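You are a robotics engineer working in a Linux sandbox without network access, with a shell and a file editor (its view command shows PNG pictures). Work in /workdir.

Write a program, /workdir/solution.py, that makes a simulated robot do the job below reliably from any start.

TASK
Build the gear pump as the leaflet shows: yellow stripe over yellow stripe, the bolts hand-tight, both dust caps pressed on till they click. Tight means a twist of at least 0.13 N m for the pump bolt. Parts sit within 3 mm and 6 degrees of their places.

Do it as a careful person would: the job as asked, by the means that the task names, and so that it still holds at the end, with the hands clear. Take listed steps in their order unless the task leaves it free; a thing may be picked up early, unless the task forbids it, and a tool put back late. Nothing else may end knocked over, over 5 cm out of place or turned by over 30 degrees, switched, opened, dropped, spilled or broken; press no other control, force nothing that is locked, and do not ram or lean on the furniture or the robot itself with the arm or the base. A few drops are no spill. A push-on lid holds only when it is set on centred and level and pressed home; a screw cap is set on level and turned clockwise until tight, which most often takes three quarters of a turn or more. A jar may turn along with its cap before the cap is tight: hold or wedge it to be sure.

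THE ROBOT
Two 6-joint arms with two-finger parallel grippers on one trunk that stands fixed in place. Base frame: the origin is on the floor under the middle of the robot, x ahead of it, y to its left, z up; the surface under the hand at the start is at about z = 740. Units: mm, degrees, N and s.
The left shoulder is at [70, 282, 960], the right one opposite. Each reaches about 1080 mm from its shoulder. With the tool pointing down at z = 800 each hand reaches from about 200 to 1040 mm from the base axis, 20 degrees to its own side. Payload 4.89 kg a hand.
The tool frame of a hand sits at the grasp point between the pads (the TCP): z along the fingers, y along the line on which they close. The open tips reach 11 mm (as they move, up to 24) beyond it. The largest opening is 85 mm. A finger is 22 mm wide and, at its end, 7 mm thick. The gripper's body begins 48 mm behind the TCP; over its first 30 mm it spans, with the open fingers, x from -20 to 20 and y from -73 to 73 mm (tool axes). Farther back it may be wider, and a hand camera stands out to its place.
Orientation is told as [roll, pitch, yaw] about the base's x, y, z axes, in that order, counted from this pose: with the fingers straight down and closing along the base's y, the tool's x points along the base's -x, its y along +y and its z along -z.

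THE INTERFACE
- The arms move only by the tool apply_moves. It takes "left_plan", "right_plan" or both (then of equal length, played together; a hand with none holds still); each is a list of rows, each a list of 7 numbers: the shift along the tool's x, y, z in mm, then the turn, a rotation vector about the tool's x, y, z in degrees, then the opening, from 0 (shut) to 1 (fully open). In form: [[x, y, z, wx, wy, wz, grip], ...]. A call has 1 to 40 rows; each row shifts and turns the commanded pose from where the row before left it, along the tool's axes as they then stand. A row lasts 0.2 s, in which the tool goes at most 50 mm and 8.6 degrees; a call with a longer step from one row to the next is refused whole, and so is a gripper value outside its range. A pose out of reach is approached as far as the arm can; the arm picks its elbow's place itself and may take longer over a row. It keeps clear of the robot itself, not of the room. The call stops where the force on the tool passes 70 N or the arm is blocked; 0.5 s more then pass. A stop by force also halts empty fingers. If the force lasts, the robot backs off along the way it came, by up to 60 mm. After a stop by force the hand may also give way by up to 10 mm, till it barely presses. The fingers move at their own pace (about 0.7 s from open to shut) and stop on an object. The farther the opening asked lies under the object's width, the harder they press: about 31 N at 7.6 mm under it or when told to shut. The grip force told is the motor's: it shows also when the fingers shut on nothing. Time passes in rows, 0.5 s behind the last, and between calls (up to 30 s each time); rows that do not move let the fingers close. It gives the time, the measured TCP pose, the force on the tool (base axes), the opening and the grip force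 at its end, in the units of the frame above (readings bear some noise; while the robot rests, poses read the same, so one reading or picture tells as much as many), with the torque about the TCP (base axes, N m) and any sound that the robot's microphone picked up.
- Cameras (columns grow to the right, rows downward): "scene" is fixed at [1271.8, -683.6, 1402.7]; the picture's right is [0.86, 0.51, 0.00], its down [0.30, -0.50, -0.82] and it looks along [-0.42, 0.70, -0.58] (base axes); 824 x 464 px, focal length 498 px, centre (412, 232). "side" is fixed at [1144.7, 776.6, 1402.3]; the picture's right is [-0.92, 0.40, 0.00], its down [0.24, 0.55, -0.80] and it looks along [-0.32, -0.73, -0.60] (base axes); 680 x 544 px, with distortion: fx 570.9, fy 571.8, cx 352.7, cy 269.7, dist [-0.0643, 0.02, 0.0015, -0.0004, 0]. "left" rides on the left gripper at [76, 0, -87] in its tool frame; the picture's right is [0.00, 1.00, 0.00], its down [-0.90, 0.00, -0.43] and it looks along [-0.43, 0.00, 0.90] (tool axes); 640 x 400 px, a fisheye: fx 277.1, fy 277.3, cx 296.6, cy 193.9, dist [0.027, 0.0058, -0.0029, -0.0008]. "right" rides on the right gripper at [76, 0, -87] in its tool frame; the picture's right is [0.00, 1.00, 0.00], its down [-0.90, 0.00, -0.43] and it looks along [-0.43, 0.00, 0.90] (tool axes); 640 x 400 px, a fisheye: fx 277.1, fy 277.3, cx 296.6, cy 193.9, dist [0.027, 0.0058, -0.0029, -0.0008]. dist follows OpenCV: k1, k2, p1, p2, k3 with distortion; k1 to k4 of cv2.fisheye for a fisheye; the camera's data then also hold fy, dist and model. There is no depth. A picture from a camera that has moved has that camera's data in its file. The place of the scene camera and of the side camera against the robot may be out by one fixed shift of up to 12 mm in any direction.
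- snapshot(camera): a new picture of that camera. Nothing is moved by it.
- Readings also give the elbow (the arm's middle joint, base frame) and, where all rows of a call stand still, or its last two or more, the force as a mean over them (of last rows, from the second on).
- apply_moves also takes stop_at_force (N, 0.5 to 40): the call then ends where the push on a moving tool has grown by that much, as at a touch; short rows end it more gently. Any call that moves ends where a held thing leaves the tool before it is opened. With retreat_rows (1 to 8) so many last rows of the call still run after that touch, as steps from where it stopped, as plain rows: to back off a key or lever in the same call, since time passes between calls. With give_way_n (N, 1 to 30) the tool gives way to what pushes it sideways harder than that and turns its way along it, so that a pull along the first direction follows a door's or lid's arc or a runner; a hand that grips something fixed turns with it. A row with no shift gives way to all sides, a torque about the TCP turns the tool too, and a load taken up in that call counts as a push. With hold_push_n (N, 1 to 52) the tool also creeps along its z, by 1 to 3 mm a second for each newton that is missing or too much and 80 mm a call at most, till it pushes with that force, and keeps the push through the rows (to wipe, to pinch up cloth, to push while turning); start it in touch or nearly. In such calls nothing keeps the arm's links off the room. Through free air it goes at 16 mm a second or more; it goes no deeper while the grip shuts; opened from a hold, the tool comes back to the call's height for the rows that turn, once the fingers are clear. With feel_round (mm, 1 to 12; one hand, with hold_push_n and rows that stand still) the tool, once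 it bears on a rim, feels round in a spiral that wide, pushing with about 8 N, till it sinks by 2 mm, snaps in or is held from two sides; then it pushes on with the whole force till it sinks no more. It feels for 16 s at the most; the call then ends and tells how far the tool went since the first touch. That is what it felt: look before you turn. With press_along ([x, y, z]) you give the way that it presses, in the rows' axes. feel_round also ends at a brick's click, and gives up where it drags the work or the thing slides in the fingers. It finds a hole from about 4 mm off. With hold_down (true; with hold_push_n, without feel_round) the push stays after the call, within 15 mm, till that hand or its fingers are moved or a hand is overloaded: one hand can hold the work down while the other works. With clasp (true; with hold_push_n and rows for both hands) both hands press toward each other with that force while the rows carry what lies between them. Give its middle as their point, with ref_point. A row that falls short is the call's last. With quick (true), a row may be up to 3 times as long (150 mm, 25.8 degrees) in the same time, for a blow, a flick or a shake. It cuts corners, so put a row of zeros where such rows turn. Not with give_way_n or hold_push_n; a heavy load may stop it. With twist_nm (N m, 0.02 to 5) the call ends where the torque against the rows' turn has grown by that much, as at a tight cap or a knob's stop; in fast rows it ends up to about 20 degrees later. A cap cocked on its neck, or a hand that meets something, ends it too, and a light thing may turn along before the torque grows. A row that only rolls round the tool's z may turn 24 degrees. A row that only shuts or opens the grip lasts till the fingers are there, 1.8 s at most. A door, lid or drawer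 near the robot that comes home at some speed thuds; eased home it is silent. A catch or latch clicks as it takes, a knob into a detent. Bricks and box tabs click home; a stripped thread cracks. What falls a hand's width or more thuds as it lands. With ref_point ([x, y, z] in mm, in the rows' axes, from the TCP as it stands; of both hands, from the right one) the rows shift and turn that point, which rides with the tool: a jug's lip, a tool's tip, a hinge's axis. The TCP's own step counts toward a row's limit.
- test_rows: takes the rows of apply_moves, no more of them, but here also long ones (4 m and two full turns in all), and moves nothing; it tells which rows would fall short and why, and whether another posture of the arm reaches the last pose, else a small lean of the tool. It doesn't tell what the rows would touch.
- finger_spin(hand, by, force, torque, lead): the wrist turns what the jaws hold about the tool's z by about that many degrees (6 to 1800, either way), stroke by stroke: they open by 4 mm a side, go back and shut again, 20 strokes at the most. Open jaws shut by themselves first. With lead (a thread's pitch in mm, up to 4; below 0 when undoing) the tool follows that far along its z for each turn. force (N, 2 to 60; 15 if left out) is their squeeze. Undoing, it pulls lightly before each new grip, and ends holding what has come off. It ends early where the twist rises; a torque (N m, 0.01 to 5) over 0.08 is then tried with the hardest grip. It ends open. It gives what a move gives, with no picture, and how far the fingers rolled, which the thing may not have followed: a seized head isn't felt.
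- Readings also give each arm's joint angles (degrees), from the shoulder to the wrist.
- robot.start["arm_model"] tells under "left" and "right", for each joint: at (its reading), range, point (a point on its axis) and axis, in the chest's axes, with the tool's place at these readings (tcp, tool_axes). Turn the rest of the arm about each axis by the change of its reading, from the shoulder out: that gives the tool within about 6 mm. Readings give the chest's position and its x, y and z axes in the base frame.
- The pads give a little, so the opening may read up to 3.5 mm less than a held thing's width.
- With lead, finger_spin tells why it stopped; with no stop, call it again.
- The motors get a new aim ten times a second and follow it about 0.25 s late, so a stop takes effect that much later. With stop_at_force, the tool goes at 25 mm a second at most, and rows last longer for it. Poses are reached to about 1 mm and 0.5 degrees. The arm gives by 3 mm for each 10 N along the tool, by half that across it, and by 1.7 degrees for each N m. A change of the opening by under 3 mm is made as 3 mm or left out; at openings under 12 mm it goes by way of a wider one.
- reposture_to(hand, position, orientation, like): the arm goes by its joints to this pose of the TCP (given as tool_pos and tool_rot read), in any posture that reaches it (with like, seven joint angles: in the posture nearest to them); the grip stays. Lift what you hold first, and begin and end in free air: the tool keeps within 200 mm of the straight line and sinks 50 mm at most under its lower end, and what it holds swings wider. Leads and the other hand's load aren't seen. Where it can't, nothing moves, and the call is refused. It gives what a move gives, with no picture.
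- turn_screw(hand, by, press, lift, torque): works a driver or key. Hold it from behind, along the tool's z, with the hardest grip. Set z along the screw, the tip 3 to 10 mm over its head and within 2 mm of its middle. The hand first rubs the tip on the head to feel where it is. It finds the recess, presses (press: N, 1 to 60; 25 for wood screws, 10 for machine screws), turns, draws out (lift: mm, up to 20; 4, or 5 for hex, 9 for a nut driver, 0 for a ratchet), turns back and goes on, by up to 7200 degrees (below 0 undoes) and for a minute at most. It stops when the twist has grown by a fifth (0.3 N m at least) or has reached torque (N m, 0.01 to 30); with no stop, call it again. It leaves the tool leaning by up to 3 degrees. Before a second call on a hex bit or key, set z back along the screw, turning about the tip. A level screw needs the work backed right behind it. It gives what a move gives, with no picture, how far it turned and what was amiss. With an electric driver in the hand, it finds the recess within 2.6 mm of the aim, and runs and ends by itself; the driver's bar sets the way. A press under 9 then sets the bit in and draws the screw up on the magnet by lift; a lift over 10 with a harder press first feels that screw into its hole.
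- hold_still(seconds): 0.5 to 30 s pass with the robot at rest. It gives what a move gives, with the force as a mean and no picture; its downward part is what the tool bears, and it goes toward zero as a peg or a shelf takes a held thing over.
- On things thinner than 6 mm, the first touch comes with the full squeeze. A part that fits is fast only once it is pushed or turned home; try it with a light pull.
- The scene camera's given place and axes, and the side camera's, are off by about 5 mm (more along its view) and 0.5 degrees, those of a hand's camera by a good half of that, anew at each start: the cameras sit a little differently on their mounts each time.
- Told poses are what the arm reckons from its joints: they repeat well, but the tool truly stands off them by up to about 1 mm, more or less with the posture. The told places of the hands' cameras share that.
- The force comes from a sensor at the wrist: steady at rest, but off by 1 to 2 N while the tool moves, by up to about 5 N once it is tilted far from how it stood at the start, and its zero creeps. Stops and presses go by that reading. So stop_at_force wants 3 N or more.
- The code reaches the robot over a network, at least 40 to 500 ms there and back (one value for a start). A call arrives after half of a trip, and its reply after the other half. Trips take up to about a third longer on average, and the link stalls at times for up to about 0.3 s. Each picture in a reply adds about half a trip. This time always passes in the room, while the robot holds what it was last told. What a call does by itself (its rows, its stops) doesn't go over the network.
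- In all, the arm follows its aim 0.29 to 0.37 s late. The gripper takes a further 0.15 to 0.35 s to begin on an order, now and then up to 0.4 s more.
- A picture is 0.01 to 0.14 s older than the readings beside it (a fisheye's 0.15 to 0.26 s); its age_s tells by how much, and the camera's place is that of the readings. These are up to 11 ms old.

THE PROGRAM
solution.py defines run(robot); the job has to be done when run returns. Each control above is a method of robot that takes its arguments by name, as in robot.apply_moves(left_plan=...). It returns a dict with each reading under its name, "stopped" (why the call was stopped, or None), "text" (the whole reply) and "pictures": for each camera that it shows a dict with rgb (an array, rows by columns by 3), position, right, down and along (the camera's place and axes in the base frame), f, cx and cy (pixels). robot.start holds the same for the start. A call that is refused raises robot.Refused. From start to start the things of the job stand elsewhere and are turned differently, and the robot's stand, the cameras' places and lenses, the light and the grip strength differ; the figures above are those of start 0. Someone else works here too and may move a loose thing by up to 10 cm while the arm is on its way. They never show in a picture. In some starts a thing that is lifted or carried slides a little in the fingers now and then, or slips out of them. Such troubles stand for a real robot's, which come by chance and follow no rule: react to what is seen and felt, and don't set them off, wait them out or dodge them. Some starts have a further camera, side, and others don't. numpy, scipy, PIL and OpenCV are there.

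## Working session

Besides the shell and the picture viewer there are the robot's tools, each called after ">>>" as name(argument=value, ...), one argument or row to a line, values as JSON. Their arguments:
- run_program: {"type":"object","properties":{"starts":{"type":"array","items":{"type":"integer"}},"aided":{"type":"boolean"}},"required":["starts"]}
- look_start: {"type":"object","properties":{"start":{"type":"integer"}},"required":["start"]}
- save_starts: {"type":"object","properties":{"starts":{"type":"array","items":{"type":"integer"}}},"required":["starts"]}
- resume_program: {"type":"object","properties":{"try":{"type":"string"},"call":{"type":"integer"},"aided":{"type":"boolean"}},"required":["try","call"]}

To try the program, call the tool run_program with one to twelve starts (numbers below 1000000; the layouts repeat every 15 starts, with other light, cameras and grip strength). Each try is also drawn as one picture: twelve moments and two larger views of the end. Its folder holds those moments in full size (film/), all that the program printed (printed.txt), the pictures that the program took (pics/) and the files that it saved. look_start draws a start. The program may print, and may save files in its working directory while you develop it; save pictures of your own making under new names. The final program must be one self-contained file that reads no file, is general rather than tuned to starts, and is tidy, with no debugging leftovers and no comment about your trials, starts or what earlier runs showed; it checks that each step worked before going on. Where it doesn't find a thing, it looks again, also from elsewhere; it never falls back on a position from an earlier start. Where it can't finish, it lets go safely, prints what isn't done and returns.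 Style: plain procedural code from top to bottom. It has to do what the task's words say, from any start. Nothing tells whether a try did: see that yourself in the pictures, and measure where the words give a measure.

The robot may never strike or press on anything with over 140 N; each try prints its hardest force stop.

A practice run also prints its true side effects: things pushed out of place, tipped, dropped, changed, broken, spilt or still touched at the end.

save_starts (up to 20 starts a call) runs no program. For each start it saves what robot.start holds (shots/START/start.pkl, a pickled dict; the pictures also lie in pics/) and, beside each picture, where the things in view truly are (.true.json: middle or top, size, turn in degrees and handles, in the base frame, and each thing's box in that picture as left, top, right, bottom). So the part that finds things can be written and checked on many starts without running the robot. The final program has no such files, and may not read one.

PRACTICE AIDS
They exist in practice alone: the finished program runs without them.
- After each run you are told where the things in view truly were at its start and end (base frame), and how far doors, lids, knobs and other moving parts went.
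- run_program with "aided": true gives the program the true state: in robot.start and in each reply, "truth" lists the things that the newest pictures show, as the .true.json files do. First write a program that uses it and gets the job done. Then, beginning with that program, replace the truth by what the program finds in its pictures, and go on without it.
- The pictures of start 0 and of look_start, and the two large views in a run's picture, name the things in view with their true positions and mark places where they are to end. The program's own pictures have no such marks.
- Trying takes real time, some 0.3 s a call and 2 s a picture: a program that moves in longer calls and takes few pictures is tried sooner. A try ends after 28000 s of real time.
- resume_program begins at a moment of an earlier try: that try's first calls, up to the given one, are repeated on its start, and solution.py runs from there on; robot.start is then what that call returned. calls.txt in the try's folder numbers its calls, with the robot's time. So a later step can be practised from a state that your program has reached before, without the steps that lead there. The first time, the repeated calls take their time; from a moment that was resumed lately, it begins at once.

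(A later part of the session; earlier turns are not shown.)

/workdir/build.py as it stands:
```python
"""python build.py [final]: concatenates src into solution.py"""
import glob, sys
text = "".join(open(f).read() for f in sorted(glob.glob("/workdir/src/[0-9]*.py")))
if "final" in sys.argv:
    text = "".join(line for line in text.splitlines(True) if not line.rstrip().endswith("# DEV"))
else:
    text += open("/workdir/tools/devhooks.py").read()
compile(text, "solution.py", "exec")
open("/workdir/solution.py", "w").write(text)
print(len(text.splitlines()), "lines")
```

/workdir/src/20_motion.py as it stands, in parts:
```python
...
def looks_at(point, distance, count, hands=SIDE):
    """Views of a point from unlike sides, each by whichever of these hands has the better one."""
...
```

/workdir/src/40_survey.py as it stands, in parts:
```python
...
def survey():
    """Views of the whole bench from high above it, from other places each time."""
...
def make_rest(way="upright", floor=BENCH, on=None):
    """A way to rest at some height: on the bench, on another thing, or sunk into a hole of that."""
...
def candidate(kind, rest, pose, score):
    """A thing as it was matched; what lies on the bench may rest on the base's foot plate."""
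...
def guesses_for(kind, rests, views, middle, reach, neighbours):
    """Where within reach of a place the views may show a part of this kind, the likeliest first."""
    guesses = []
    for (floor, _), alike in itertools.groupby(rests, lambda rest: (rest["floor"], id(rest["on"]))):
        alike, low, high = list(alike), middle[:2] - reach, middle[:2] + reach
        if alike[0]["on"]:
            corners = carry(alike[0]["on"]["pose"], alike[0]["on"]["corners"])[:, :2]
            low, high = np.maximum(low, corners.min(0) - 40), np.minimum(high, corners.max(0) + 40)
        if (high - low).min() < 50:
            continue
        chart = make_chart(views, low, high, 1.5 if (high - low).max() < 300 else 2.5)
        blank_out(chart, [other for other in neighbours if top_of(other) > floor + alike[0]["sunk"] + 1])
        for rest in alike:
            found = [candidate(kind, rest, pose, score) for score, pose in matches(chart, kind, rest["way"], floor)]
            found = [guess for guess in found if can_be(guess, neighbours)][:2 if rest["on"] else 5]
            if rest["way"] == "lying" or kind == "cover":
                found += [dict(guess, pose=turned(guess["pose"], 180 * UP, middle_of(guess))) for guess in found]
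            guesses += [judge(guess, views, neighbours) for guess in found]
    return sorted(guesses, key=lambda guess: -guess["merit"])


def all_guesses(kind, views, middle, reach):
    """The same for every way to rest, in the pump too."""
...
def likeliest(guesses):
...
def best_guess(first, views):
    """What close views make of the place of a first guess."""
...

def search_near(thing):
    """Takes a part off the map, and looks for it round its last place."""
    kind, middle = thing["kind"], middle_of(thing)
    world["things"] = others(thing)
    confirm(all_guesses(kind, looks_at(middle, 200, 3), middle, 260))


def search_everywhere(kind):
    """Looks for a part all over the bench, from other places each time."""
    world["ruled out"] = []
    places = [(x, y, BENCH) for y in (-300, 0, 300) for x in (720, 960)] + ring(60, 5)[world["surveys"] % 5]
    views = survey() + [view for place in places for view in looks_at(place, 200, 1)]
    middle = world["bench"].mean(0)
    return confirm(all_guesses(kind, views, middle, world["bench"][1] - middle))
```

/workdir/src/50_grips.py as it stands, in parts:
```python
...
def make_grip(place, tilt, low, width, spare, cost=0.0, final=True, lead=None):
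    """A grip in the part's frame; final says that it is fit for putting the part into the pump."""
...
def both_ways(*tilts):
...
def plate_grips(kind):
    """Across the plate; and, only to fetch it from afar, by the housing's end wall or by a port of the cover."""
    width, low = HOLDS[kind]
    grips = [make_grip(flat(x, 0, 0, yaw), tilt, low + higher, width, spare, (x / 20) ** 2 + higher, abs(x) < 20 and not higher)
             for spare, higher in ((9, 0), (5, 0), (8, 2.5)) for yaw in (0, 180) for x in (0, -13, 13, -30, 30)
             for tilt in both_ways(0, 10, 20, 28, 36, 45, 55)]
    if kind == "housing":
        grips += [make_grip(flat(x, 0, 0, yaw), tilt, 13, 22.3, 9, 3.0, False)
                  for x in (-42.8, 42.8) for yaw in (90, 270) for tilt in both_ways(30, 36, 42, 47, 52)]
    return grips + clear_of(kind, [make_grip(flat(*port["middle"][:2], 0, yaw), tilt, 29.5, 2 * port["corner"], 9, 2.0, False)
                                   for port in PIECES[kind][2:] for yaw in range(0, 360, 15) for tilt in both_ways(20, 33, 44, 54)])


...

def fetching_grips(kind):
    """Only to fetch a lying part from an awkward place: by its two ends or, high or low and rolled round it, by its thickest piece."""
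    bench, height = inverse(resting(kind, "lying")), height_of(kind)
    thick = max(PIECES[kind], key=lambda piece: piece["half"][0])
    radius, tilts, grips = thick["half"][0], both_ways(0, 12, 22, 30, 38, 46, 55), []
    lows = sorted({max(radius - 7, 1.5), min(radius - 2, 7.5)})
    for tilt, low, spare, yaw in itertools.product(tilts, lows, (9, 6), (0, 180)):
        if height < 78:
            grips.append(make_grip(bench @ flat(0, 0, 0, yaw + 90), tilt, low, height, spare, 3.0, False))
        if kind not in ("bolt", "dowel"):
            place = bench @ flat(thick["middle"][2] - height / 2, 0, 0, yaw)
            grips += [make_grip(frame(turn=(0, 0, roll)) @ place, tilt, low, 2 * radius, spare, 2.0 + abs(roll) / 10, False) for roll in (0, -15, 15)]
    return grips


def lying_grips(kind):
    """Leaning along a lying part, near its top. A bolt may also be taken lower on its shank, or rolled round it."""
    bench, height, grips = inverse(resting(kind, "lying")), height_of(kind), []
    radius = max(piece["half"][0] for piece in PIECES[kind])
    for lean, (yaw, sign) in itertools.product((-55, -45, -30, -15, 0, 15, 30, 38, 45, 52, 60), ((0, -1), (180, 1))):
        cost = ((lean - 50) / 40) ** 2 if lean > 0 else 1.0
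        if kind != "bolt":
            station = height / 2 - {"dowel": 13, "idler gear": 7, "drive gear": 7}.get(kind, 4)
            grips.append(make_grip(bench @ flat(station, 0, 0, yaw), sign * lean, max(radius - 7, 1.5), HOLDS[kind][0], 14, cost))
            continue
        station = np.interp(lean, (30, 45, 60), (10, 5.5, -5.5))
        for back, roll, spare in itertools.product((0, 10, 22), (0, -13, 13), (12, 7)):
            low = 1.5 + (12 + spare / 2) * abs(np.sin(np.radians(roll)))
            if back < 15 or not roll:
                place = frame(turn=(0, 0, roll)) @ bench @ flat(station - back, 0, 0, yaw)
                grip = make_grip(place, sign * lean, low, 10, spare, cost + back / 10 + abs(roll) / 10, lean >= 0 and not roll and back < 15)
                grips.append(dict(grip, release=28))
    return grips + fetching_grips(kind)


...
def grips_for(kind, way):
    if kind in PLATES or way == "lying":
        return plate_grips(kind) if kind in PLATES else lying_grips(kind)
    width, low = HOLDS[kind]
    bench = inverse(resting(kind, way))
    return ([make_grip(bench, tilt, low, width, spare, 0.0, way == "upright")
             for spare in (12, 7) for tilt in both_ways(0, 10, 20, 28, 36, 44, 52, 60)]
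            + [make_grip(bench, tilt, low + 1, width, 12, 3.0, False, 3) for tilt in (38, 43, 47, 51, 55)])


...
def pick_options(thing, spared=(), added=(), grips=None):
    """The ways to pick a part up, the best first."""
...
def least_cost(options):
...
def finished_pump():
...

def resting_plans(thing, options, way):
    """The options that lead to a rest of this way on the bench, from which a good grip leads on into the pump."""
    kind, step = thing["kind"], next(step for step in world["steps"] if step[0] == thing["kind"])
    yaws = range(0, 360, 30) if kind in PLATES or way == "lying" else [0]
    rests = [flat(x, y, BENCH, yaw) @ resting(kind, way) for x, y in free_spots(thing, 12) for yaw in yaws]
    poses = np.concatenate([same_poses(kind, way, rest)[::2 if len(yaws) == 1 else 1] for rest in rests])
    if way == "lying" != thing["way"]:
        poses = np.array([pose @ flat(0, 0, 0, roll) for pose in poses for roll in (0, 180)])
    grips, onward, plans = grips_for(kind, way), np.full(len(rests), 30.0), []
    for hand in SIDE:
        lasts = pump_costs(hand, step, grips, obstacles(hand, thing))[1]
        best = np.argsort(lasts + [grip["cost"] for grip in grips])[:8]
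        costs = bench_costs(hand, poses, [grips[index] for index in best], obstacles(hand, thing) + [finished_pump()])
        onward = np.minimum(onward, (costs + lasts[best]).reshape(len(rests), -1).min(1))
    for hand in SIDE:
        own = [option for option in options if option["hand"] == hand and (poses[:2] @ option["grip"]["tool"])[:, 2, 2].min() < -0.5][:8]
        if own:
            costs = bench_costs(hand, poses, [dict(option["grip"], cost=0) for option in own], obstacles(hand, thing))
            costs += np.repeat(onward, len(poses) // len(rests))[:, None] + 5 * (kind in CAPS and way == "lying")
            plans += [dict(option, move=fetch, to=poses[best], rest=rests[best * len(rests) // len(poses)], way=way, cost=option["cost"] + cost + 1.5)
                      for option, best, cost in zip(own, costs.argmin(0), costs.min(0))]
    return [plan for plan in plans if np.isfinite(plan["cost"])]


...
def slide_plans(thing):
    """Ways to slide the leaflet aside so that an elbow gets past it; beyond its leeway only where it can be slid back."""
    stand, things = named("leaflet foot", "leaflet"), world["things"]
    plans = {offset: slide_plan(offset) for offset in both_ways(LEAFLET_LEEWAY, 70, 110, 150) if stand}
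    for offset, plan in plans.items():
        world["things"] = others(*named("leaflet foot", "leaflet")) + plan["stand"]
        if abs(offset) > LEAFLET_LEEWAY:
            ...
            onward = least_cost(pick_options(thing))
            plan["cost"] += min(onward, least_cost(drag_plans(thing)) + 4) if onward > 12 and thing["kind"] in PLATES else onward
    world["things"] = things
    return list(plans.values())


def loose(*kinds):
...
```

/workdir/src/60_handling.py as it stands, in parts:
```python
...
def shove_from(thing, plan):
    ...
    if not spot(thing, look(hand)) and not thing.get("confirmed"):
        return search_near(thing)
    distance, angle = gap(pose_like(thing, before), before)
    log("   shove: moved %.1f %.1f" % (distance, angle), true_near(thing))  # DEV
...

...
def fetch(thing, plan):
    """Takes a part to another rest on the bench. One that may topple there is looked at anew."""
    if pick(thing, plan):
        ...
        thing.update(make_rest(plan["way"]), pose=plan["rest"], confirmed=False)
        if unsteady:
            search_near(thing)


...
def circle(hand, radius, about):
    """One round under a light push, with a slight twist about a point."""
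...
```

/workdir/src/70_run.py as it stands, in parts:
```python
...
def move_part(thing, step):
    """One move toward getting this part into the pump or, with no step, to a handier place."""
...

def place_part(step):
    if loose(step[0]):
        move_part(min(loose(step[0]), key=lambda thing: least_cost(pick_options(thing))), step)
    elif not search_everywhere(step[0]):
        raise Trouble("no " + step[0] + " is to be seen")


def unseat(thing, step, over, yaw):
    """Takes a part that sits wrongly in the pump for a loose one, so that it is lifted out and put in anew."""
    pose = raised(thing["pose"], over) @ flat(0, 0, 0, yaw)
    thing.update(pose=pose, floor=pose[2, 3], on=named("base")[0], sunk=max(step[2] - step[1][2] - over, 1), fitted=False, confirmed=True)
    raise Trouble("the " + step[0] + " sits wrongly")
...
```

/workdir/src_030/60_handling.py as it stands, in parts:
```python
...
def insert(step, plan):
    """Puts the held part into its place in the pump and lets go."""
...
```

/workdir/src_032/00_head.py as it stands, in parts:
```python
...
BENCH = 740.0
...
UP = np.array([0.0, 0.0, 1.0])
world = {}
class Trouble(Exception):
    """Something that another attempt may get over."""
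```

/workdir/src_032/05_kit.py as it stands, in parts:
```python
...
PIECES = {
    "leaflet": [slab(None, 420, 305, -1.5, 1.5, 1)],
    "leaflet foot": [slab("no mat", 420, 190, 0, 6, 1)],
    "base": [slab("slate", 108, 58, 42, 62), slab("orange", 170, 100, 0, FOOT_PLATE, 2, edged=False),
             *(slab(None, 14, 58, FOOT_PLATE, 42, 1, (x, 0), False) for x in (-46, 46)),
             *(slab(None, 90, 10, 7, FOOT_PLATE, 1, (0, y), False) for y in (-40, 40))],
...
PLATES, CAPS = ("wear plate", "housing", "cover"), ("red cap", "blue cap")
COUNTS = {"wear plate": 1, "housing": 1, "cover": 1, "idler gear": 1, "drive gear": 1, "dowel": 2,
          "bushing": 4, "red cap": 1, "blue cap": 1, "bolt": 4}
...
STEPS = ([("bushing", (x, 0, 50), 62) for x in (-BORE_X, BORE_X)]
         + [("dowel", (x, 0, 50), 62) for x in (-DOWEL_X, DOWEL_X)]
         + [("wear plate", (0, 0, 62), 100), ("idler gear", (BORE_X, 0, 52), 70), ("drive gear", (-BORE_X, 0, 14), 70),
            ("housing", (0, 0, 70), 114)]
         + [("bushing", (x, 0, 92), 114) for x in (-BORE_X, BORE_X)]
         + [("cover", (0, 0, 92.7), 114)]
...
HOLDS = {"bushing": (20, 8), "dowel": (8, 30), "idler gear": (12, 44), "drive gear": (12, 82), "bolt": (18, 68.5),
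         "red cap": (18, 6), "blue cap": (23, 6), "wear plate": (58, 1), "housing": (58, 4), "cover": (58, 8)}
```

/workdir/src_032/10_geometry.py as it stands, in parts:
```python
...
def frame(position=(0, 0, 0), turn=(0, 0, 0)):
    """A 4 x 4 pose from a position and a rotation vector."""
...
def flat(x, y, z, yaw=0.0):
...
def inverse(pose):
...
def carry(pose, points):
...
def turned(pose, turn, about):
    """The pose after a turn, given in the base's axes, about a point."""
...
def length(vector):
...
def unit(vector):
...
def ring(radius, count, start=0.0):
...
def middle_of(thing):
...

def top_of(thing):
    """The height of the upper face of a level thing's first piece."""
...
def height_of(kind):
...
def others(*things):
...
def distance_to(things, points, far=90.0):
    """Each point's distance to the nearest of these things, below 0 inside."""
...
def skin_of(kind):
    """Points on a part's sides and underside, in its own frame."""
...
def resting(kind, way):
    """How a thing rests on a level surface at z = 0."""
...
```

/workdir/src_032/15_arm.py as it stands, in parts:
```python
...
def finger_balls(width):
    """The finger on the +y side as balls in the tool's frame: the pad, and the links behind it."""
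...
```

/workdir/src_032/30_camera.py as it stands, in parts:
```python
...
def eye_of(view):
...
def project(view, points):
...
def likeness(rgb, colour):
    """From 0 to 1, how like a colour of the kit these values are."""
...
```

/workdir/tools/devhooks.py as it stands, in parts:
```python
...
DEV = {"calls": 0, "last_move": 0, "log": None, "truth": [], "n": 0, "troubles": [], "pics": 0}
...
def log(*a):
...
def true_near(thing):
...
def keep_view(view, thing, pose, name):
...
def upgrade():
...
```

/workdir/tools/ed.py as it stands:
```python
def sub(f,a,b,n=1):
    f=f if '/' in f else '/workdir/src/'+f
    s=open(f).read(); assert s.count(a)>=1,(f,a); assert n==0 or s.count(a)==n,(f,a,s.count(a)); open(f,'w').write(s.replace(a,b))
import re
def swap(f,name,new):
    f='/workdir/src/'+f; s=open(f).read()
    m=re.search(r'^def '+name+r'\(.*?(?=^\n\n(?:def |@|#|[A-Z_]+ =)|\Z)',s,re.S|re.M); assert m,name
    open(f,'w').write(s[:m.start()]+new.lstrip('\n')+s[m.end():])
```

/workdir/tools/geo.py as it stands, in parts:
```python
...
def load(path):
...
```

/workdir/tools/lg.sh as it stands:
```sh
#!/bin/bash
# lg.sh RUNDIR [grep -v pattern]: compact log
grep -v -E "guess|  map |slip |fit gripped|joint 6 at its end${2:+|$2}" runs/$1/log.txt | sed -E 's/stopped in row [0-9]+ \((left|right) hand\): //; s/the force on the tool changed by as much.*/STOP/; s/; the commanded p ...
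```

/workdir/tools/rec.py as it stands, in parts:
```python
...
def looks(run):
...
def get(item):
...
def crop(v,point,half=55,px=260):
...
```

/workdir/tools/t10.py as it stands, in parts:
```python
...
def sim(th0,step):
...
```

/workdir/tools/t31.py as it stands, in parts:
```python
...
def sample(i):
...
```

```bash
cd /workdir && ls runs | awk -F_ '{print $1}' | uniq -c | tail -12; grep -h "found.* cap lying" runs/03[0-3]*/log.txt | wc -l; grep "found.* cap lying" runs/03[0-3]*/log.txt | cut -c1-170 | head -40; python - <<'E'
import pickle,glob
f=sorted(glob.glob('/workdir/runs/033_start64/s[0-9]*.pkl'))[-3]
d=pickle.load(open(f,'rb'))
print([t for t in d['truth'] if 'cap' in t['name']])
E
```

```text
      2 022
      1 023
     12 024
      1 025
      1 026
     12 027
      1 028
      1 029
     12 030
     12 031
      1 032
     12 033
14
runs/033_start60/log.txt:1091   2310    found red cap lying 740.0 [783.64 -52.31 749.  ] axis [ 0.46  0.89 -0.  ] merit 0.50 share 0.79 False true [784. -51. 749.]
runs/033_start64/log.txt:1274   2775    found blue cap lying 740.0 [ 624.9  -222.21  751.5 ] axis [-0.49  0.87 -0.  ] merit 0.58 share 0.88 False true [ 624. -222.  751.]
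runs/033_start64/log.txt:1344   2924    found blue cap lying 740.0 [ 617.54 -225.77  751.5 ] axis [-0.49  0.87 -0.  ] merit 0.57 share 0.88 False true [ 617. -226.  751.]
runs/033_start64/log.txt:1414   3070    found blue cap lying 740.0 [ 620.25 -224.43  751.5 ] axis [-0.49  0.87  0.  ] merit 0.58 share 0.92 False true [ 620. -224.  751.]
runs/033_start64/log.txt:1484   3218    found blue cap lying 740.0 [ 619.16 -225.11  751.5 ] axis [-0.5   0.87 -0.  ] merit 0.55 share 0.85 False true [ 619. -225.  751.]
runs/033_start64/log.txt:1554   3366    found blue cap lying 740.0 [ 622.25 -223.03  751.5 ] axis [-0.46  0.89 -0.  ] merit 0.54 share 0.80 False true [ 622. -223.  751.]
runs/033_start64/log.txt:1631   3538    found blue cap lying 740.0 [ 619.56 -225.64  751.5 ] axis [-0.5   0.86 -0.  ] merit 0.57 share 0.88 False true [ 619. -226.  751.]
runs/033_start64/log.txt:1701   3688    found blue cap lying 740.0 [ 619.62 -225.25  751.5 ] axis [-0.47  0.88 -0.  ] merit 0.55 share 0.84 False true [ 619. -225.  751.]
runs/033_start64/log.txt:1771   3843    found blue cap lying 740.0 [ 615.62 -227.35  751.5 ] axis [-0.5   0.87 -0.  ] merit 0.59 share 0.90 False true [ 615. -227.  751.]
runs/033_start64/log.txt:1841   3994    found blue cap lying 740.0 [ 620.36 -224.29  751.5 ] axis [-0.48  0.88 -0.  ] merit 0.58 share 0.88 False true [ 620. -224.  751.]
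runs/033_start64/log.txt:1911   4141    found blue cap lying 740.0 [ 623.99 -221.62  751.5 ] axis [-0.49  0.87 -0.  ] merit 0.55 share 0.85 False true [ 624. -222.  751.]
runs/033_start64/log.txt:1981   4288    found blue cap lying 740.0 [ 618.41 -225.2   751.5 ] axis [-0.48  0.88 -0.  ] merit 0.56 share 0.88 False true [ 618. -225.  751.]
runs/033_start64/log.txt:2051   4434    found blue cap lying 740.0 [ 618.93 -224.27  751.5 ] axis [-0.5   0.87 -0.  ] merit 0.57 share 0.92 False true [ 619. -225.  751.]
runs/033_start64/log.txt:2121   4581    found blue cap lying 740.0 [ 619.38 -224.6   751.5 ] axis [-0.48  0.88 -0.  ] merit 0.56 share 0.86 False true [ 619. -225.  751.]
[{'name': 'blue dust cap', 'centre': [620.0, 50.0, 749.0], 'size': [23.0, 23.0, 18.0], 'yaw': -116.0, 'tilt': 180, 'foot_top_z': [740.0, 758.0]}, {'name': 'red dust cap', 'centre': [824.0, -1.0, 870.0], 'size': [18.0, 18.0, 18.0], 'yaw': 165.0, 'tilt': 0, 'foot_top_z': [861.0, 879.0]}]
```

```bash
cd /workdir && cat > tools/t41.py <<'E'
"""end faces of lying caps"""
import sys; sys.path.insert(0,'/workdir/tools')
from rec import *
import dev
dev.log=lambda *a:None
ims=[]
for run,n,kind,mid,ax in (('033_start60',1091,'red cap',(783.64,-52.31,749),(0.46,0.89,0)),('033_start64',1274,'blue cap',(624.9,-222.21,751.5),(-.49,.87,0))):
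    L=[x for x in looks(run) if x[0]<=n][-6:]
    for it in L:
        v=get(it); mid=np.array(mid); ax=np.array(ax)
        im,M=crop(v,mid,22,200); txt=[]
        for sign in (-1,1):
            p=mid+9*sign*ax; facing=sign*unit(eye_of(v)-p)@ax
            px=project(v,p[None]); rgb=sample(v['rgb'],px)[0]
            txt.append('%s facing %.2f rgb %s like %.2f'%('foot' if sign<0 else 'top',facing,rgb,likeness(rgb,kind.split()[0])))
            q=px[0]@M[:,:2].T+M[:,2]; cv2.circle(im,(int(q[0]),int(q[1])),2,(0,255,255) if sign<0 else (255,255,255),-1)
        print(run,it[0],txt); ims.append(im)
cv2.imwrite('view/a.png',np.vstack([np.hstack(ims[:6]),np.hstack(ims[6:])]))
E
python tools/t41.py
```

```text
033_start60 1076 ['foot facing 0.02 rgb [0.65 0.39 0.4 ] like 0.06', 'top facing -0.08 rgb [1.18 0.47 0.55] like 0.60']
033_start60 1079 ['foot facing -0.58 rgb [1.46 0.43 0.48] like 0.91', 'top facing 0.54 rgb [0.46 0.09 0.07] like 0.08']
033_start60 1082 ['foot facing -0.17 rgb [1.08 0.39 0.42] like 0.70', 'top facing 0.12 rgb [0.7  0.29 0.3 ] like 0.34']
033_start60 1085 ['foot facing -0.02 rgb [1.   0.42 0.45] like 0.45', 'top facing -0.08 rgb [1.17 0.38 0.42] like 0.85']
033_start60 1088 ['foot facing -0.08 rgb [1.14 0.54 0.6 ] like 0.32', 'top facing -0.02 rgb [0.99 0.35 0.37] like 0.69']
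033_start60 1091 ['foot facing 0.56 rgb [0.33 0.01 0.01] like 0.00', 'top facing -0.62 rgb [1.34 0.46 0.52] like 0.85']
033_start64 1259 ['foot facing -0.08 rgb [0.58 0.73 1.37] like 0.86', 'top facing 0.02 rgb [0.67 0.78 1.3 ] like 0.50']
033_start64 1262 ['foot facing 0.60 rgb [0.13 0.35 0.86] like 0.01', 'top facing -0.63 rgb [0.61 0.75 1.55] like 0.98']
033_start64 1265 ['foot facing -0.69 rgb [0.63 0.82 1.72] like 1.00', 'top facing 0.66 rgb [0.01 0.04 0.25] like 0.00']
033_start64 1268 ['foot facing -0.02 rgb [0.52 0.62 1.04] like 0.50', 'top facing -0.07 rgb [0.66 0.8  1.6 ] like 0.94']
033_start64 1271 ['foot facing -0.62 rgb [0.62 0.77 1.65] like 0.98', 'top facing 0.56 rgb [0.02 0.07 0.33] like 0.00']
033_start64 1274 ['foot facing -0.03 rgb [0.61 0.74 1.36] like 0.79', 'top facing -0.06 rgb [0.51 0.63 1.14] like 0.71']
```

View /workdir/view/a.png

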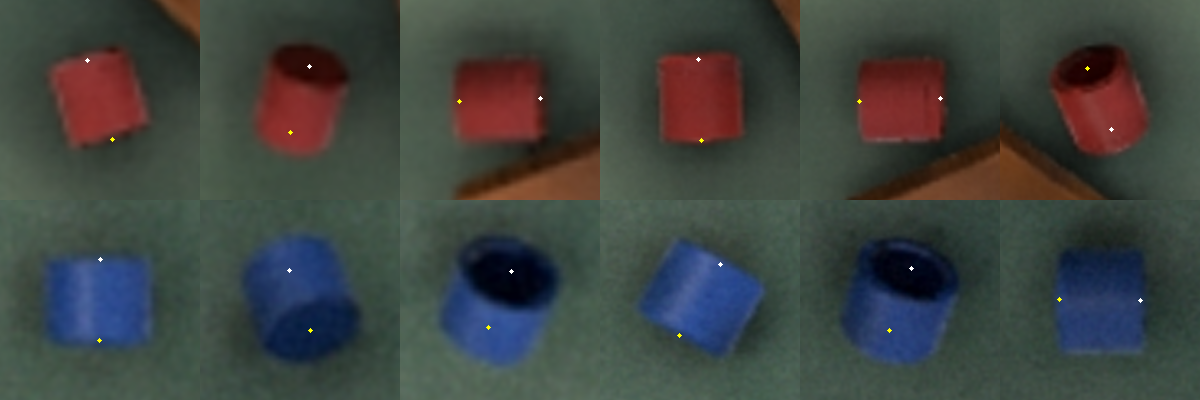

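```bash
cd /workdir && grep -n "plan dowel" runs/033_start62/log.txt | head -12; grep -n "missed the dowel\|gripped" runs/033_start62/log.txt | head -20
```

```text
123: 237    465   plan dowel [950.    41.68 799.  ] upright fit right tilt 36 cost 2.2  [839.78 -54.57 789.15]
148: 271    529   plan dowel [950.    80.68 799.  ] upright fit right tilt 44 cost 2.4  [839.78 -54.57 789.15]
161: 293    577   plan dowel [877.44  27.42 744.  ] lying fetch left tilt 15 cost 4.9 lying [632.5    3.35 744.  ]
191: 329    642   plan dowel [853.58  22.88 744.  ] lying fetch left tilt 30 cost 6.6 lying [632.5    3.35 744.  ]
217: 359    703   plan dowel [869.22  25.   744.  ] lying fetch left tilt 22 cost 7.2 lying [632.5    3.35 744.  ]
67: 149    284    gripped 8.8 [ 0.1 -0.2  1. ]
68: 151    285    fit gripped [-0.15  0.28  0.02] share 0.60
79: 166    336    gripped 19.1 [0.3 0.5 0.3]
80: 168    337    fit gripped [-0.05 -0.46  0.01] share 0.73
96: 189    382    gripped 19.9 [0.4 0.2 0.6]
97: 191    383    fit gripped [ 0.09 -0.13  0.  ] share 0.62
115: 223    442    gripped 19.9 [0.5 0.2 0.6]
116: 225    443    fit gripped [0.12 0.13 0.  ] share 0.62
128: 245    484    gripped 8.0 [-1.   1.9 -2.8]
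129: 247    485    fit gripped [-0.18 -0.06 -0.13] share 0.69
153: 279    548    gripped 8.0 [-0.6  2.  -2.9]
154: 281    549    fit gripped [0.06 0.37 0.06] share 0.80
170: 303    601    gripped 8.0 [-1.4 -0.3  0.8]
171: 305    602    fit gripped [0.43 0.31 0.12] share 0.43
200: 337    663    gripped 0.0 [-1.6 -0.1  5.2]
216: 358    700   TROUBLE the fingers missed the dowel @ place_part>move_part>fetch>pick
226: 367    720    gripped 0.0 [-1.2 -0.6  5. ]
242: 388    757   TROUBLE the fingers missed the dowel @ place_part>move_part>fetch>pick
252: 397    775    gripped 58.0 [1.  0.4 1.2]
253: 399    776    fit gripped [0.26 0.27 0.19] share 0.73
```

```bash
cd /workdir && cat tools/t10.py tools/why.py tools/ev.sh; tools/ev.sh 033_start66 250 520 | cut -c1-200 | head -60
```

```text
from t4 import *
def scene(s):
    world.update(pickle.load(open(f'data/map{s}.pkl','rb'))); P=truepump(s)
    keep=[t for t in world['things'] if t['kind'] in('leaflet','leaflet foot','clutter','bolt')]
    if P[0,3]==860: keep=[t for t in keep if t['kind']!='clutter']+[dict(t,pose=shifted(t['pose'],(0,P[1,3]+100,0))) for t in pickle.load(open('data/clutter7.pkl','rb'))]
    T=[make_thing('base',P),make_thing('tall rack',P@flat(-213,110,0)),make_thing('low rack',P@flat(200,90,0))]; world['things']=keep+T
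    for t in truths(s):
        k=t['name']
        if k in COUNTS and k!='bolt':
            T.append(candidate(k,make_rest('upright',740+SHELVES.get(k,0),T[1] if k in('dowel','idler gear') else None),flat(*t['centre'][:2],740+SHELVES.get(k,0),t['yaw']),1))
            if k=='wear plate': T.append(make_thing('plate stand',flat(*t['centre'][:2],740,t['yaw'])))
    world['things']=keep+T; world['pump']={h:P for h in SIDE}; world['cover shift']=np.eye(4); world['steps']=list(STEPS)
    world['aim']={h:flat(600,520*SIDE[h],1090)@DOWN for h in SIDE}
REAL={0:15,1:16,3:18,4:19,5:20,6:21,7:22,8:23,9:24,11:26,12:27,14:29}
_scene=scene
def scene(s):
    _scene(s)
    if s in REAL:
        real=pickle.load(open(f'runs/027_start{REAL[s]}/wmap.pkl','rb'))[0]['things']
        K=('leaflet','leaflet foot','clutter','bolt')
        for t in real:
            if t['kind']=='clutter':
                for p in t['pieces']: p['half']=p['half']-(3,3,1.5); p['middle']=p['middle']-(0,0,1.5)
        world['things']=[t for t in world['things'] if t['kind'] not in K]+[t for t in real if t['kind'] in K]
    for t in named('leaflet'): t['home']=t['pose'][:3,3]
    upgrade()
STAT=[]
def desc(T):
    j=T[:3,2]; return f"tilt {np.degrees(np.arccos(-j[2]))*(-1 if T[2,0]>0 else 1):.0f}"
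def sim(th0,step):
    o=''
    try:
      for k in range(5):
        t1=time.time(); th,p=plan_move(th0,step)
        if not p: raise Trouble('no grip')
        h=p['hand']
        m=p['move'].__name__
        if m not in('fit','fetch'):
            o+=f" {m.upper()} {h[0]}{p['shift'][:2].round() if 'shift' in p else ''}{desc(p['tool'])[4:]}/{p['cost']:.1f}({time.time()-t1:.0f}s)"
            if m=='slide_leaflet':
                for t in named('leaflet','leaflet foot'): t['pose']=shifted(t['pose'],p['shift'])
            else:
                if find_route(h,world['aim'][h],p['tool']@frame((0,0,-55)),hand_balls(0),obstacles(h),False) is None: o+=' NOROUTE0'
                th['pose']=p['to']
                if m=='sweep': th['pose']=candidate(th['kind'],make_rest(th['way']),flat(*middle_of(th)[:2],740,yaw_of(th['pose']@inverse(resting(th['kind'],th['way']))))@resting(th['kind'],th['way']),1)['pose']
            if not step: break
            continue
        g=p['grip']; p.setdefault('way',None)
        o+=(' ['+th['kind']+']' if th is not th0 else '')+f" {h[0]}{desc(p['from']@g['tool'])[4:]}/{p['cost']:.1f}"+('>' if p['way'] else '')+(f'({time.time()-t1:.0f}s)' if time.time()-t1>3.5 else '')
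        a=p['from']@g['tool']@frame((0,0,-55)); r=find_route(h,world['aim'][h],a,hand_balls(g['open']),obstacles(h),False)
        if r is None: o+=' NOROUTE1'
        b=raised(p['to'],25 if p['way'] else step[2]-step[1][2]+10)@g['tool']
        sk=carry(inverse(g['tool']),skin_of(th['kind'])); balls=np.vstack([hand_balls(g['width']),np.c_[sk,0*sk[:,0]]])
        st=raised(p['from']@g['tool'],20 if th['floor']<760 else 50)
        if not np.isfinite(joints_for(h,st)).all(): st=a
        t1=time.time(); r=find_route(h,st,b,balls,obstacles(h,th),True); t1=time.time()-t1
        if r is None: o+=' NOROUTE2'
        else:
            def expo(r):
                if r is None: return 0,0
                d=length(np.diff(r[:,:3,3],axis=0)); z=(r[1:,2,:3]@sk.T+r[1:,2,3:]).min(1)-740; return d.sum(),d[z>40].sum()
            STAT.append((*expo(r),*expo(find_route(h,st,b,balls,obstacles(h,th),False)),t1))
        world['aim'][h]=raised(b,20) if np.isfinite(joints_for(h,raised(b,20))).all() else b
        if p['way']: th.update(make_rest(p['way']),pose=p['rest'])
        if th is th0 and (not p['way'] or not step): break
    except Trouble as e: o+=' TROUBLE '+str(e)
    return o
if __name__=='__main__':
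  for s in map(int,sys.argv[1:]):
    scene(s); out=[]; t0=time.time()
    for th in loose(*COUNTS):
        for k in range(4):
            if not th['sunk'] and gets_out_of_reach(th): out.append('EARLY '+th['kind']+sim(th,None))
    for step in STEPS:
        th=min(loose(step[0]),key=lambda t:least_cost(pick_options(t)))
        o=step[0]+sim(th,step); world['steps'].pop(0)
        th.update(pose=seat_pose('left',step),fitted=True,way='upright')
        if any(k in o for k in('>','NO','TROU','(')) or float(o.split('/')[-1].split(',')[0])>5: out.append(o)
        if step[0]=='bolt': th['pose']=raised(th['pose'],-6)
    print(s,f'{time.time()-t0:.0f}s',np.mean(STAT,0).round(1),'; '.join(out),flush=True); STAT.clear()
import sys; sys.path.insert(0,'/workdir/tools')
from dev import *
def why(thing,top=14,spared=()):
    grips=grips_for(thing['kind'],thing['way']); poses=same_poses(thing['kind'],thing['way'],thing['pose'])
    tools=(poses[:,None]@np.array([g['tool'] for g in grips])); rows=[]
    for hand in SIDE:
        things=obstacles(hand,thing,*spared); names=['bench']+[t['kind'] for t in things]
        for gi,g in enumerate(grips):
            J=joints_for(hand,tools[:,gi]); ok=within_ranges(J)
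            if not ok.any(): continue
            worst=np.full(ok.sum(),99.); who=np.zeros(ok.sum(),int); st=np.zeros(ok.sum(),int)
            for k,c in enumerate([lambda t:t,lambda t:t@frame((0,0,-55)),lambda t:t@frame((0,0,-20)),lambda t:raised(t,8)]):
                j=joints_for(hand,c(tools[ok,gi])); bad=~within_ranges(j)
                r=room_at(hand,np.nan_to_num(j),hand_balls(g['open']),things); r[0]=np.where(r[0]>0.4,40,r[0]); m=np.where(bad,-98,r.min(0))
                u=m<worst; worst[u]=m[u]; who[u]=r.argmin(0)[u]; st[u]=k
            i=worst.argmax(); T=tools[ok,gi][i]
            rows.append((worst[i],hand,names[who[i]],st[i],'z',T[:3,2],'x',T[:3,0],'w',g['width'],'cost %.1f'%g['cost'],J[ok][i].round()))
    rows.sort(key=lambda r:-r[0])
    print(thing['kind'],middle_of(thing),'axis',thing['pose'][:3,2],len(rows))
    for r in rows[:top]: print('  %.1f'%r[0],*r[1:])
def nearest(kind,xy): return min(loose(kind),key=lambda t:length(middle_of(t)[:2]-xy))
if __name__=='__main__':
    d=pickle.load(open(sys.argv[1],'rb')); world.update(d['state'] if isinstance(d,dict) else d[0]); upgrade()
    why(nearest(sys.argv[2],[float(a) for a in sys.argv[3:5]]))
#!/bin/bash
# ev.sh RUN FROMCALL TOCALL: events only
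W=${W:-190} tools/lg.sh $1 "close in|gripped|in hand|felt left|circle|feel_round|calibrated|stripe|touch|spin|pressed|   cover \[|^ *File|^    |^Value" | awk -v a=${2:-0} -v b=${3:-99999} '$1+0>=a && $1+0<=b && $1+0>0' | sed -E 's/@ place_part>/@/; s/([0-9]\.[0-9])[0-9]+/\1/g'
 315 769 TROUBLE the bushing sits wrongly @ finish_part>finish_part>unseat
 316 770 plan bushing [859.8 15.6 812.6] lying fetch left tilt 60 cost 7.5 upright [795. 450. 740.]
 352 847 found bushing upright 740.0 [799.2 438.1 750.] axis [-0. 0. 1.] merit 0.4 share 0.9 False true [798. 438. 750.]
 352 847 plan bushing [799.2 438.1 750.] upright fit left tilt 10 cost 2.2 [860.4 15.6 790.6]
 374 892 STEP 2 dowel cpu 112
 374 892 plan dowel [751.4 -141.4 799.] upright fit right tilt 20 cost 2.1 [860.5 -45.8 788.8]
 389 928 INJECT [856.6 -98.7 766.9]
 390 930 TROUBLE the arm was stopped on its way @move_part>fit>travel
 410 968 found dowel lying 740.0 [820.2 -95.4 743.3] axis [-0.9 0.4 0.0] merit 0.3 share 0.6 False true [820. -95. 744.]
 410 968 plan dowel [751.4 -180.4 799.] upright fit right tilt 10 cost 1.9 [860.5 -45.8 788.8]
 432 1014 STEP 3 dowel cpu 123
 432 1014 plan dowel [820.2 -95.4 743.3] lying fetch right tilt 12 cost 7.4 lying [807.5 -446.6 744.]
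 461 1072 found dowel lying 740.0 [837.8 -101.2 744.] axis [-0.9 0.2 0.] merit 0.2 share 0.6 False true [838. -100. 744.]
 461 1072 TROUBLE the fingers missed the dowel @move_part>fetch>pick
 462 1075 plan dowel [837.8 -101.2 744.] lying fetch right tilt 22 cost 9.8 lying [673.3 -437.5 744.]
 492 1136 found dowel lying 740.0 [847.3 -98.3 744.] axis [-0.9 0.2 0.] merit 0.1 share 0.5 False true [848. -97. 744.]
 492 1136 TROUBLE the fingers missed the dowel @move_part>fetch>pick
 493 1139 GAVE UP
 493 1139 STEP 4 wear plate cpu 136
 493 1139 plan wear plate [839.1 -290.4 753.] upright fit right tilt 36 cost 3.5 [860.5 0.1 800.9]
 506 1165 INJECT [940.4 -113.9 793.2]
 507 1167 TROUBLE the arm was stopped on its way @move_part>fit>travel
```

```bash
cd /workdir && (time python tools/t30.py 0 60 dowel bolt > /tmp/before.txt 2>&1) 2>&1 | grep real & 
cd /workdir && sleep 5 && python - <<'E'
import sys; sys.path.insert(0,'tools')
from ed import *
swap('50_grips.py','fetching_grips','''
def fetching_grips(kind):
    """Only to fetch a stout lying part from an awkward place: by its two ends or, high or low and rolled round it, by its thickest piece."""
    bench, height = inverse(resting(kind, "lying")), height_of(kind)
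    thick = max(PIECES[kind], key=lambda piece: piece["half"][0])
    radius, tilts, grips = thick["half"][0], both_ways(0, 12, 22, 30, 38, 46, 55), []
    place, lows = bench @ flat(thick["middle"][2] - height / 2, 0, 0), sorted({max(radius - 7, 1.5), min(radius - 2, 7.5)})
    for tilt, low, spare, turn in itertools.product(tilts, lows, (9, 6), (flat(0, 0, 0), flat(0, 0, 0, 180))):
        grips += [make_grip(bench @ turn @ flat(0, 0, 0, 90), tilt, low, height, spare, 3.0, False)] if height < 78 else []
        grips += [make_grip(frame(turn=(0, 0, roll)) @ place @ turn, tilt, low, 2 * radius, spare, 2.0 + abs(roll) / 10, False) for roll in (0, -15, 15)]
    return grips
''')
sub('50_grips.py','''            grips.append(make_grip(bench @ flat(station, 0, 0, yaw), sign * lean, max(radius - 7, 1.5), HOLDS[kind][0], 14, cost))
            continue''','''            if lean >= 0 or "gear" not in kind:
                grips.append(make_grip(bench @ flat(station, 0, 0, yaw), sign * lean, max(radius - 7, 1.5), HOLDS[kind][0], 14, cost))
            continue''')
sub('50_grips.py','''    return grips + fetching_grips(kind)
''','''    return grips if kind in ("bolt", "dowel") else grips + fetching_grips(kind)
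''')
E
(time python tools/t30.py 0 60 dowel bolt > /tmp/after.txt 2>&1) 2>&1 | grep real; wait; cat /tmp/before.txt; echo; cat /tmp/after.txt
```

```text
real	9m8.241s
real	9m22.262s
FAIL 1 30 bolt lying [904.   1. 752.] pump [  1. -44.] [0.5 0.8]  TROUBLE no grip
FAIL 4 30 bolt lying [942. -38. 751.] pump [-39. -81.] [-0.2 -1. ]  SWEEP r[61. 35.] -40/65.3(7s) TROUBLE no grip
FAIL 10 30 bolt lying [882.   3. 756.] pump [  3. -21.] [0.8 0.5]  TROUBLE no grip
FAIL 17 35 bolt lying [783.  52. 751.] pump [ 48. -57.] [ 0.6 -0.8]  r -37/3.7 NOROUTE2
FAIL 20 39 dowel lying [875.  30. 752.] pump [-19. -15.] [ 0.5 -0.8]  TROUBLE no grip
long 25 35 dowel lying [906. 249. 744.] pump [-150.   66.] [1.  0.2]  DRAG l[  7. -29.] 49/67.0(6s) [bolt] l -0/4.5> l 12/6.9> l -38/0.8
FAIL 33 36 bolt lying [917.  39. 752.] pump [ 38. -57.] [0.8 0.6]  SWEEP l[ 35. -61.] -52/68.8(12s) SWEEP r[ 0. 40.] -52/70.9(6s) SWEEP l[ 35. -20.] -52/65.9(8s) SLIDE_LEAFLET l[ -12. -149.] -35/16.0(5s) l -32/7.7>
FAIL 34 35 dowel lying [861. 111. 752.] pump [-11.  21.] [-0.9  0.4]  TROUBLE no grip
FAIL 38 38 bolt lying [899. -85. 752.] pump [ 15. -40.] [0.4 0.9]  TROUBLE no grip
FAIL 39 38 dowel lying [882. -86. 752.] pump [ 14. -22.] [ 1.  -0.2]  TROUBLE no grip
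FAIL 41 30 bolt lying [978. -12. 748.] pump [ -13. -117.] [-0.1  1. ]  TROUBLE no grip
FAIL 47 38 bolt lying [ 828. -100.  756.] pump [-0. 32.] [ 0.9 -0.3]  TROUBLE no grip
FAIL 57 35 bolt lying [907. 111. 752.] pump [-12.  67.] [-0.4 -0.9]  SWEEP l[ -0. -40.] 52/70.6(11s) SWEEP r[20. 35.] -52/74.6(11s) DRAG l[ 27. -13.] 25/17.3(9s) l -20/8.9> l -45/1.2
long 58 30 bolt lying [912.  32. 751.] pump [ 32. -51.] [ 0.8 -0.6]  DRAG l[39. 46.] 49/69.7(12s) SWEEP l[  0. 120.] 52/11.9(10s) l -30/4.9> l -38/1.5
failed 12 of 60

FAIL 1 30 bolt lying [904.   1. 752.] pump [  1. -44.] [0.5 0.8]  TROUBLE no grip
FAIL 4 30 bolt lying [942. -38. 751.] pump [-39. -81.] [-0.2 -1. ]  SWEEP r[61. 35.] -40/65.3(7s) TROUBLE no grip
FAIL 10 30 bolt lying [882.   3. 756.] pump [  3. -21.] [0.8 0.5]  TROUBLE no grip
FAIL 17 35 bolt lying [783.  52. 751.] pump [ 48. -57.] [ 0.6 -0.8]  r -37/3.7 NOROUTE2
FAIL 20 39 dowel lying [875.  30. 752.] pump [-19. -15.] [ 0.5 -0.8]  TROUBLE no grip
FAIL 33 36 bolt lying [917.  39. 752.] pump [ 38. -57.] [0.8 0.6]  SWEEP l[ 35. -61.] -52/68.8(14s) SWEEP r[ 0. 40.] -52/70.9(7s) SWEEP l[ 35. -20.] -52/65.9(8s) SLIDE_LEAFLET l[ -12. -149.] -35/16.0(4s) l -32/7.7>
FAIL 34 35 dowel lying [861. 111. 752.] pump [-11.  21.] [-0.9  0.4]  TROUBLE no grip
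FAIL 38 38 bolt lying [899. -85. 752.] pump [ 15. -40.] [0.4 0.9]  TROUBLE no grip
FAIL 39 38 dowel lying [882. -86. 752.] pump [ 14. -22.] [ 1.  -0.2]  TROUBLE no grip
FAIL 41 30 bolt lying [978. -12. 748.] pump [ -13. -117.] [-0.1  1. ]  TROUBLE no grip
FAIL 47 38 bolt lying [ 828. -100.  756.] pump [-0. 32.] [ 0.9 -0.3]  TROUBLE no grip
FAIL 57 35 bolt lying [907. 111. 752.] pump [-12.  67.] [-0.4 -0.9]  SWEEP l[ -0. -40.] 52/70.6(10s) SWEEP r[20. 35.] -52/74.6(10s) DRAG l[ 27. -13.] 25/17.3(9s) l -20/8.9> l -45/1.2
long 58 30 bolt lying [912.  32. 751.] pump [ 32. -51.] [ 0.8 -0.6]  DRAG l[39. 46.] 49/69.7(12s) SWEEP l[  0. 120.] 52/11.9(9s) l -30/4.9> l -38/1.5
failed 12 of 60
```

```bash
cd /workdir && python - <<'E'
import sys; sys.path.insert(0,'tools')
from ed import *
swap('40_survey.py','confirm','''
def confirm(guesses, count, least):
    """Looks at so many of the likeliest places from three sides each, and maps the part where it shows best. Gives it, or None."""
    places, finds = [], []
    for guess in likeliest(guesses):
        place = middle_of(guess)
        if len(places) < count and all(length(place - other) > 30 for other in places) and all(find["merit"] < 0.16 for find in finds):
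            places.append(place)
            views = looks_at(place, 90, 3)
            best = best_guess(guess, views)
            for i, view in enumerate(views): keep_view(view, best, best["pose"], "found%d" % i)  # DEV
            log("   found", best["kind"], best["way"], best["floor"], middle_of(best), "axis", best["pose"][:3, 2], "merit %.2f share %.2f" % (best["merit"], best["share"]), bool(best["fitted"]), true_near(best))  # DEV
            finds += [dict(best, confirmed=True)] if best["merit"] > least and best["share"] > 0.42 else []
    found = max(finds, key=lambda find: find["merit"], default=None)
    world["things"] += [found] if found else []
    return found
''')
swap('40_survey.py','search_near','''
def search_everywhere(kind):
    """Looks for a part all over the bench, from other places each time. Gives it, or None."""
    places = [(x, y, BENCH) for y in (-300, 0, 300) for x in (720, 960)] + ring(60, 5)[world["surveys"] % 5]
    views = survey() + [view for place in places for view in looks_at(place, 200, 1)]
    middle = world["bench"].mean(0)
    found = confirm(all_guesses(kind, views, middle, world["bench"][1] - middle), 6, 0.08)
    if not found:
        world["ruled out"] = []
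    return found
''')
s=open('src/40_survey.py').read()
i=s.rindex('def search_everywhere')
s=s[:i]+'''def search_near(thing):
    """Takes a part off the map, and looks for it round its last place, then farther off. Gives it, or None."""
    kind, middle = thing["kind"], middle_of(thing)
    world["things"] = others(thing)
    return confirm(all_guesses(kind, looks_at(middle, 200, 3), middle, 260), 3, 0.16) or search_everywhere(kind)
'''
open('src/40_survey.py','w').write(s)
sub('60_handling.py','''        return search_near(thing)
    distance''','''        search_near(thing)
        return None
    distance''')
sub('60_handling.py','''    """Takes a part to another rest on the bench. One that may topple there is looked at anew."""''','''    """Takes a part to another rest on the bench. One that may topple there is looked at anew; a cap's ends look alike, and keep their sides."""''')
sub('60_handling.py','''        if unsteady:
            search_near(thing)
''','''        found = unsteady and search_near(thing)
        if found and found["kind"] in CAPS and found["pose"][:3, 2] @ plan["rest"][:3, 2] < 0 and found["way"] == "lying" == plan["way"]:
            found["pose"] = end_for_end(found)
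''')
sub('10_geometry.py','''def top_of(thing):''','''def end_for_end(thing):
    """The thing's pose after a half turn about the vertical through its middle."""
    return turned(thing["pose"], 180 * UP, middle_of(thing))


def top_of(thing):''')
sub('40_survey.py','''dict(guess, pose=turned(guess["pose"], 180 * UP, middle_of(guess)))''','''dict(guess, pose=end_for_end(guess))''')
sub('50_grips.py','''        own = [option for option in options if option["hand"] == hand and (poses[:2] @ option["grip"]["tool"])[:, 2, 2].min() < -0.5][:8]
''','''        own = [option for option in options if option["hand"] == hand and sets_down(option["grip"], poses[:2])][:8]
''')
sub('50_grips.py','''def resting_plans(''','''def sets_down(grip, poses):
    """Whether a part so held can rest in one of these poses, with the tool from above and the fingers clear of the bench."""
    tools = poses @ grip["tool"]
    heights = tools[:, 2, :3] @ finger_balls(grip["open"])[0][:, :3].T + tools[:, 2, 3:]
    return ((tools[:, 2, 2] < -0.5) & (heights.min(1) > BENCH + 0.4)).any()


def resting_plans(''')
sub('50_grips.py','''if onward > 12 and thing["kind"] in PLATES else onward''','''if onward > 12 else onward''')
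swap('70_run.py','place_part','''
def place_part(step):
    """Makes the next move for a step. What has fallen on the pump comes first, then what has strayed, then the handiest."""
    fallen = [thing for thing in loose(*COUNTS) if distance_to([finished_pump()], carry(thing["pose"], skin_of(thing["kind"]))).min() < 1]
    parts = fallen or [thing for thing in loose(step[0]) if thing.get("confirmed")] or loose(step[0])
    if parts:
        thing = min(parts, key=lambda thing: least_cost(pick_options(thing)))
        move_part(thing, step if thing["kind"] == step[0] else None)
    elif not search_everywhere(step[0]):
        raise Trouble("no " + step[0] + " is to be seen")
''')
E
tail -32 src/40_survey.py; python build.py; cat > tools/t42.py <<'E'
from t10 import *
world.update(pickle.load(open('runs/030_start31/w15.pkl','rb'))[0]); upgrade()
for k in CAPS:
  for way in ('upside down','lying'):
    for p in ((700,-300),(900,250),(950,-100)):
        world.update(pickle.load(open('runs/030_start31/w15.pkl','rb'))[0]); upgrade()
        th=loose(k)[0]; th.update(candidate(k,make_rest(way),flat(*p,BENCH,30)@resting(k,way),1))
        print(k,way,p,sim(th,next(s for s in STEPS if s[0]==k)),flush=True)
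E
python tools/t42.py
```

```text
    """Looks at so many of the likeliest places from three sides each, and maps the part where it shows best. Gives it, or None."""
    places, finds = [], []
    for guess in likeliest(guesses):
        place = middle_of(guess)
        if len(places) < count and all(length(place - other) > 30 for other in places) and all(find["merit"] < 0.16 for find in finds):
            places.append(place)
            views = looks_at(place, 90, 3)
            best = best_guess(guess, views)
            for i, view in enumerate(views): keep_view(view, best, best["pose"], "found%d" % i)  # DEV
            log("   found", best["kind"], best["way"], best["floor"], middle_of(best), "axis", best["pose"][:3, 2], "merit %.2f share %.2f" % (best["merit"], best["share"]), bool(best["fitted"]), true_near(best))  # DEV
            finds += [dict(best, confirmed=True)] if best["merit"] > least and best["share"] > 0.42 else []
    found = max(finds, key=lambda find: find["merit"], default=None)
    world["things"] += [found] if found else []
    return found


def search_everywhere(kind):
    """Looks for a part all over the bench, from other places each time. Gives it, or None."""
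    places = [(x, y, BENCH) for y in (-300, 0, 300) for x in (720, 960)] + ring(60, 5)[world["surveys"] % 5]
    views = survey() + [view for place in places for view in looks_at(place, 200, 1)]
    middle = world["bench"].mean(0)
    found = confirm(all_guesses(kind, views, middle, world["bench"][1] - middle), 6, 0.08)
    if not found:
        world["ruled out"] = []
    return found


def search_near(thing):
    """Takes a part off the map, and looks for it round its last place, then farther off. Gives it, or None."""
    kind, middle = thing["kind"], middle_of(thing)
    world["things"] = others(thing)
    return confirm(all_guesses(kind, looks_at(middle, 200, 3), middle, 260), 3, 0.16) or search_everywhere(kind)
2379 lines
red cap upside down (700, -300)  r 0/32.4> r -10/31.8>(4s) r -10/31.7> r -10/31.7> r -10/31.7>
red cap upside down (900, 250)  l -20/32.0> l -20/31.9>(4s) l -20/31.9>(4s) l -20/31.9>(4s) l -20/31.9>(4s)
red cap upside down (950, -100)  r -28/32.3> r -20/31.7> r -20/31.7> r -20/31.7> r -20/31.7>
red cap lying (700, -300)  r -12/14.9> r -60/6.3> r -28/2.3
red cap lying (900, 250)  l 0/11.9> l -60/6.2>(4s) l -36/2.6
red cap lying (950, -100)  r -26/15.2> r -60/6.3> r -28/2.3
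blue cap upside down (700, -300)  r 0/32.3> r 43/16.9>(5s) r -38/10.6> r -60/5.8> r -36/2.0
blue cap upside down (900, 250)  l -60/12.3>(4s) l -60/5.9> l -36/2.3
blue cap upside down (950, -100)  r -60/15.0> r -45/6.7> r -36/2.1
blue cap lying (700, -300)  r -12/14.0> r -60/6.0> r -36/2.0
blue cap lying (900, 250)  l 0/11.0> l -60/5.9> l -36/2.3
blue cap lying (950, -100)  r -26/14.4> r -60/6.0> r -36/2.0
```

```bash
cd /workdir && python - <<'E'
import sys; sys.path.insert(0,'tools')
from ed import *
sub('50_grips.py','''    width, low = HOLDS[kind]
    bench = inverse(resting(kind, way))
    return (''','''    width, low = HOLDS[kind]
    bench = inverse(resting(kind, way))
    if way == "upside down":
        leads = {tilt: np.sign(tilt) * min((width / 2 - 1.5) / np.cos(np.radians(tilt)) - 11, abs(tilt) / 5) for tilt in both_ways(0, 20, 35, 40, 45, 50, 55)}
        return [make_grip(bench, tilt, 1.5, width, spare, 0.0, False, lead) for tilt, lead in leads.items() for spare in (12, 7)]
    return (''')
sub('50_grips.py','''    return ([make_grip(bench, tilt, low, width, spare, 0.0, way == "upright")
             for spare in (12, 7) for tilt in both_ways(0, 10, 20, 28, 36, 44, 52, 60)]''','''    return ([make_grip(bench, tilt, low, width, spare) for spare in (12, 7) for tilt in both_ways(0, 10, 20, 28, 36, 44, 52, 60)]''')
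E
python tools/t42.py | grep upside
```

```text
red cap upside down (700, -300)  r 35/16.8> r -30/12.2> r -60/6.1> r -28/2.3
red cap upside down (900, 250)  l -55/13.7> l -60/6.2> l -36/2.6
red cap upside down (950, -100)  r -50/14.9> r -45/6.9> r -36/2.5
blue cap upside down (700, -300)  r 0/32.3> r -50/13.7>(4s) r -45/6.5> r -36/2.1
blue cap upside down (900, 250)  l -55/12.8> l -60/5.9> l -36/2.3
blue cap upside down (950, -100)  r -50/13.7> r -45/6.5> r -36/2.1
```

```bash
cd /workdir && python build.py && cat dev.json && cp -r src src_034
```

```text
2381 lines
{}
```

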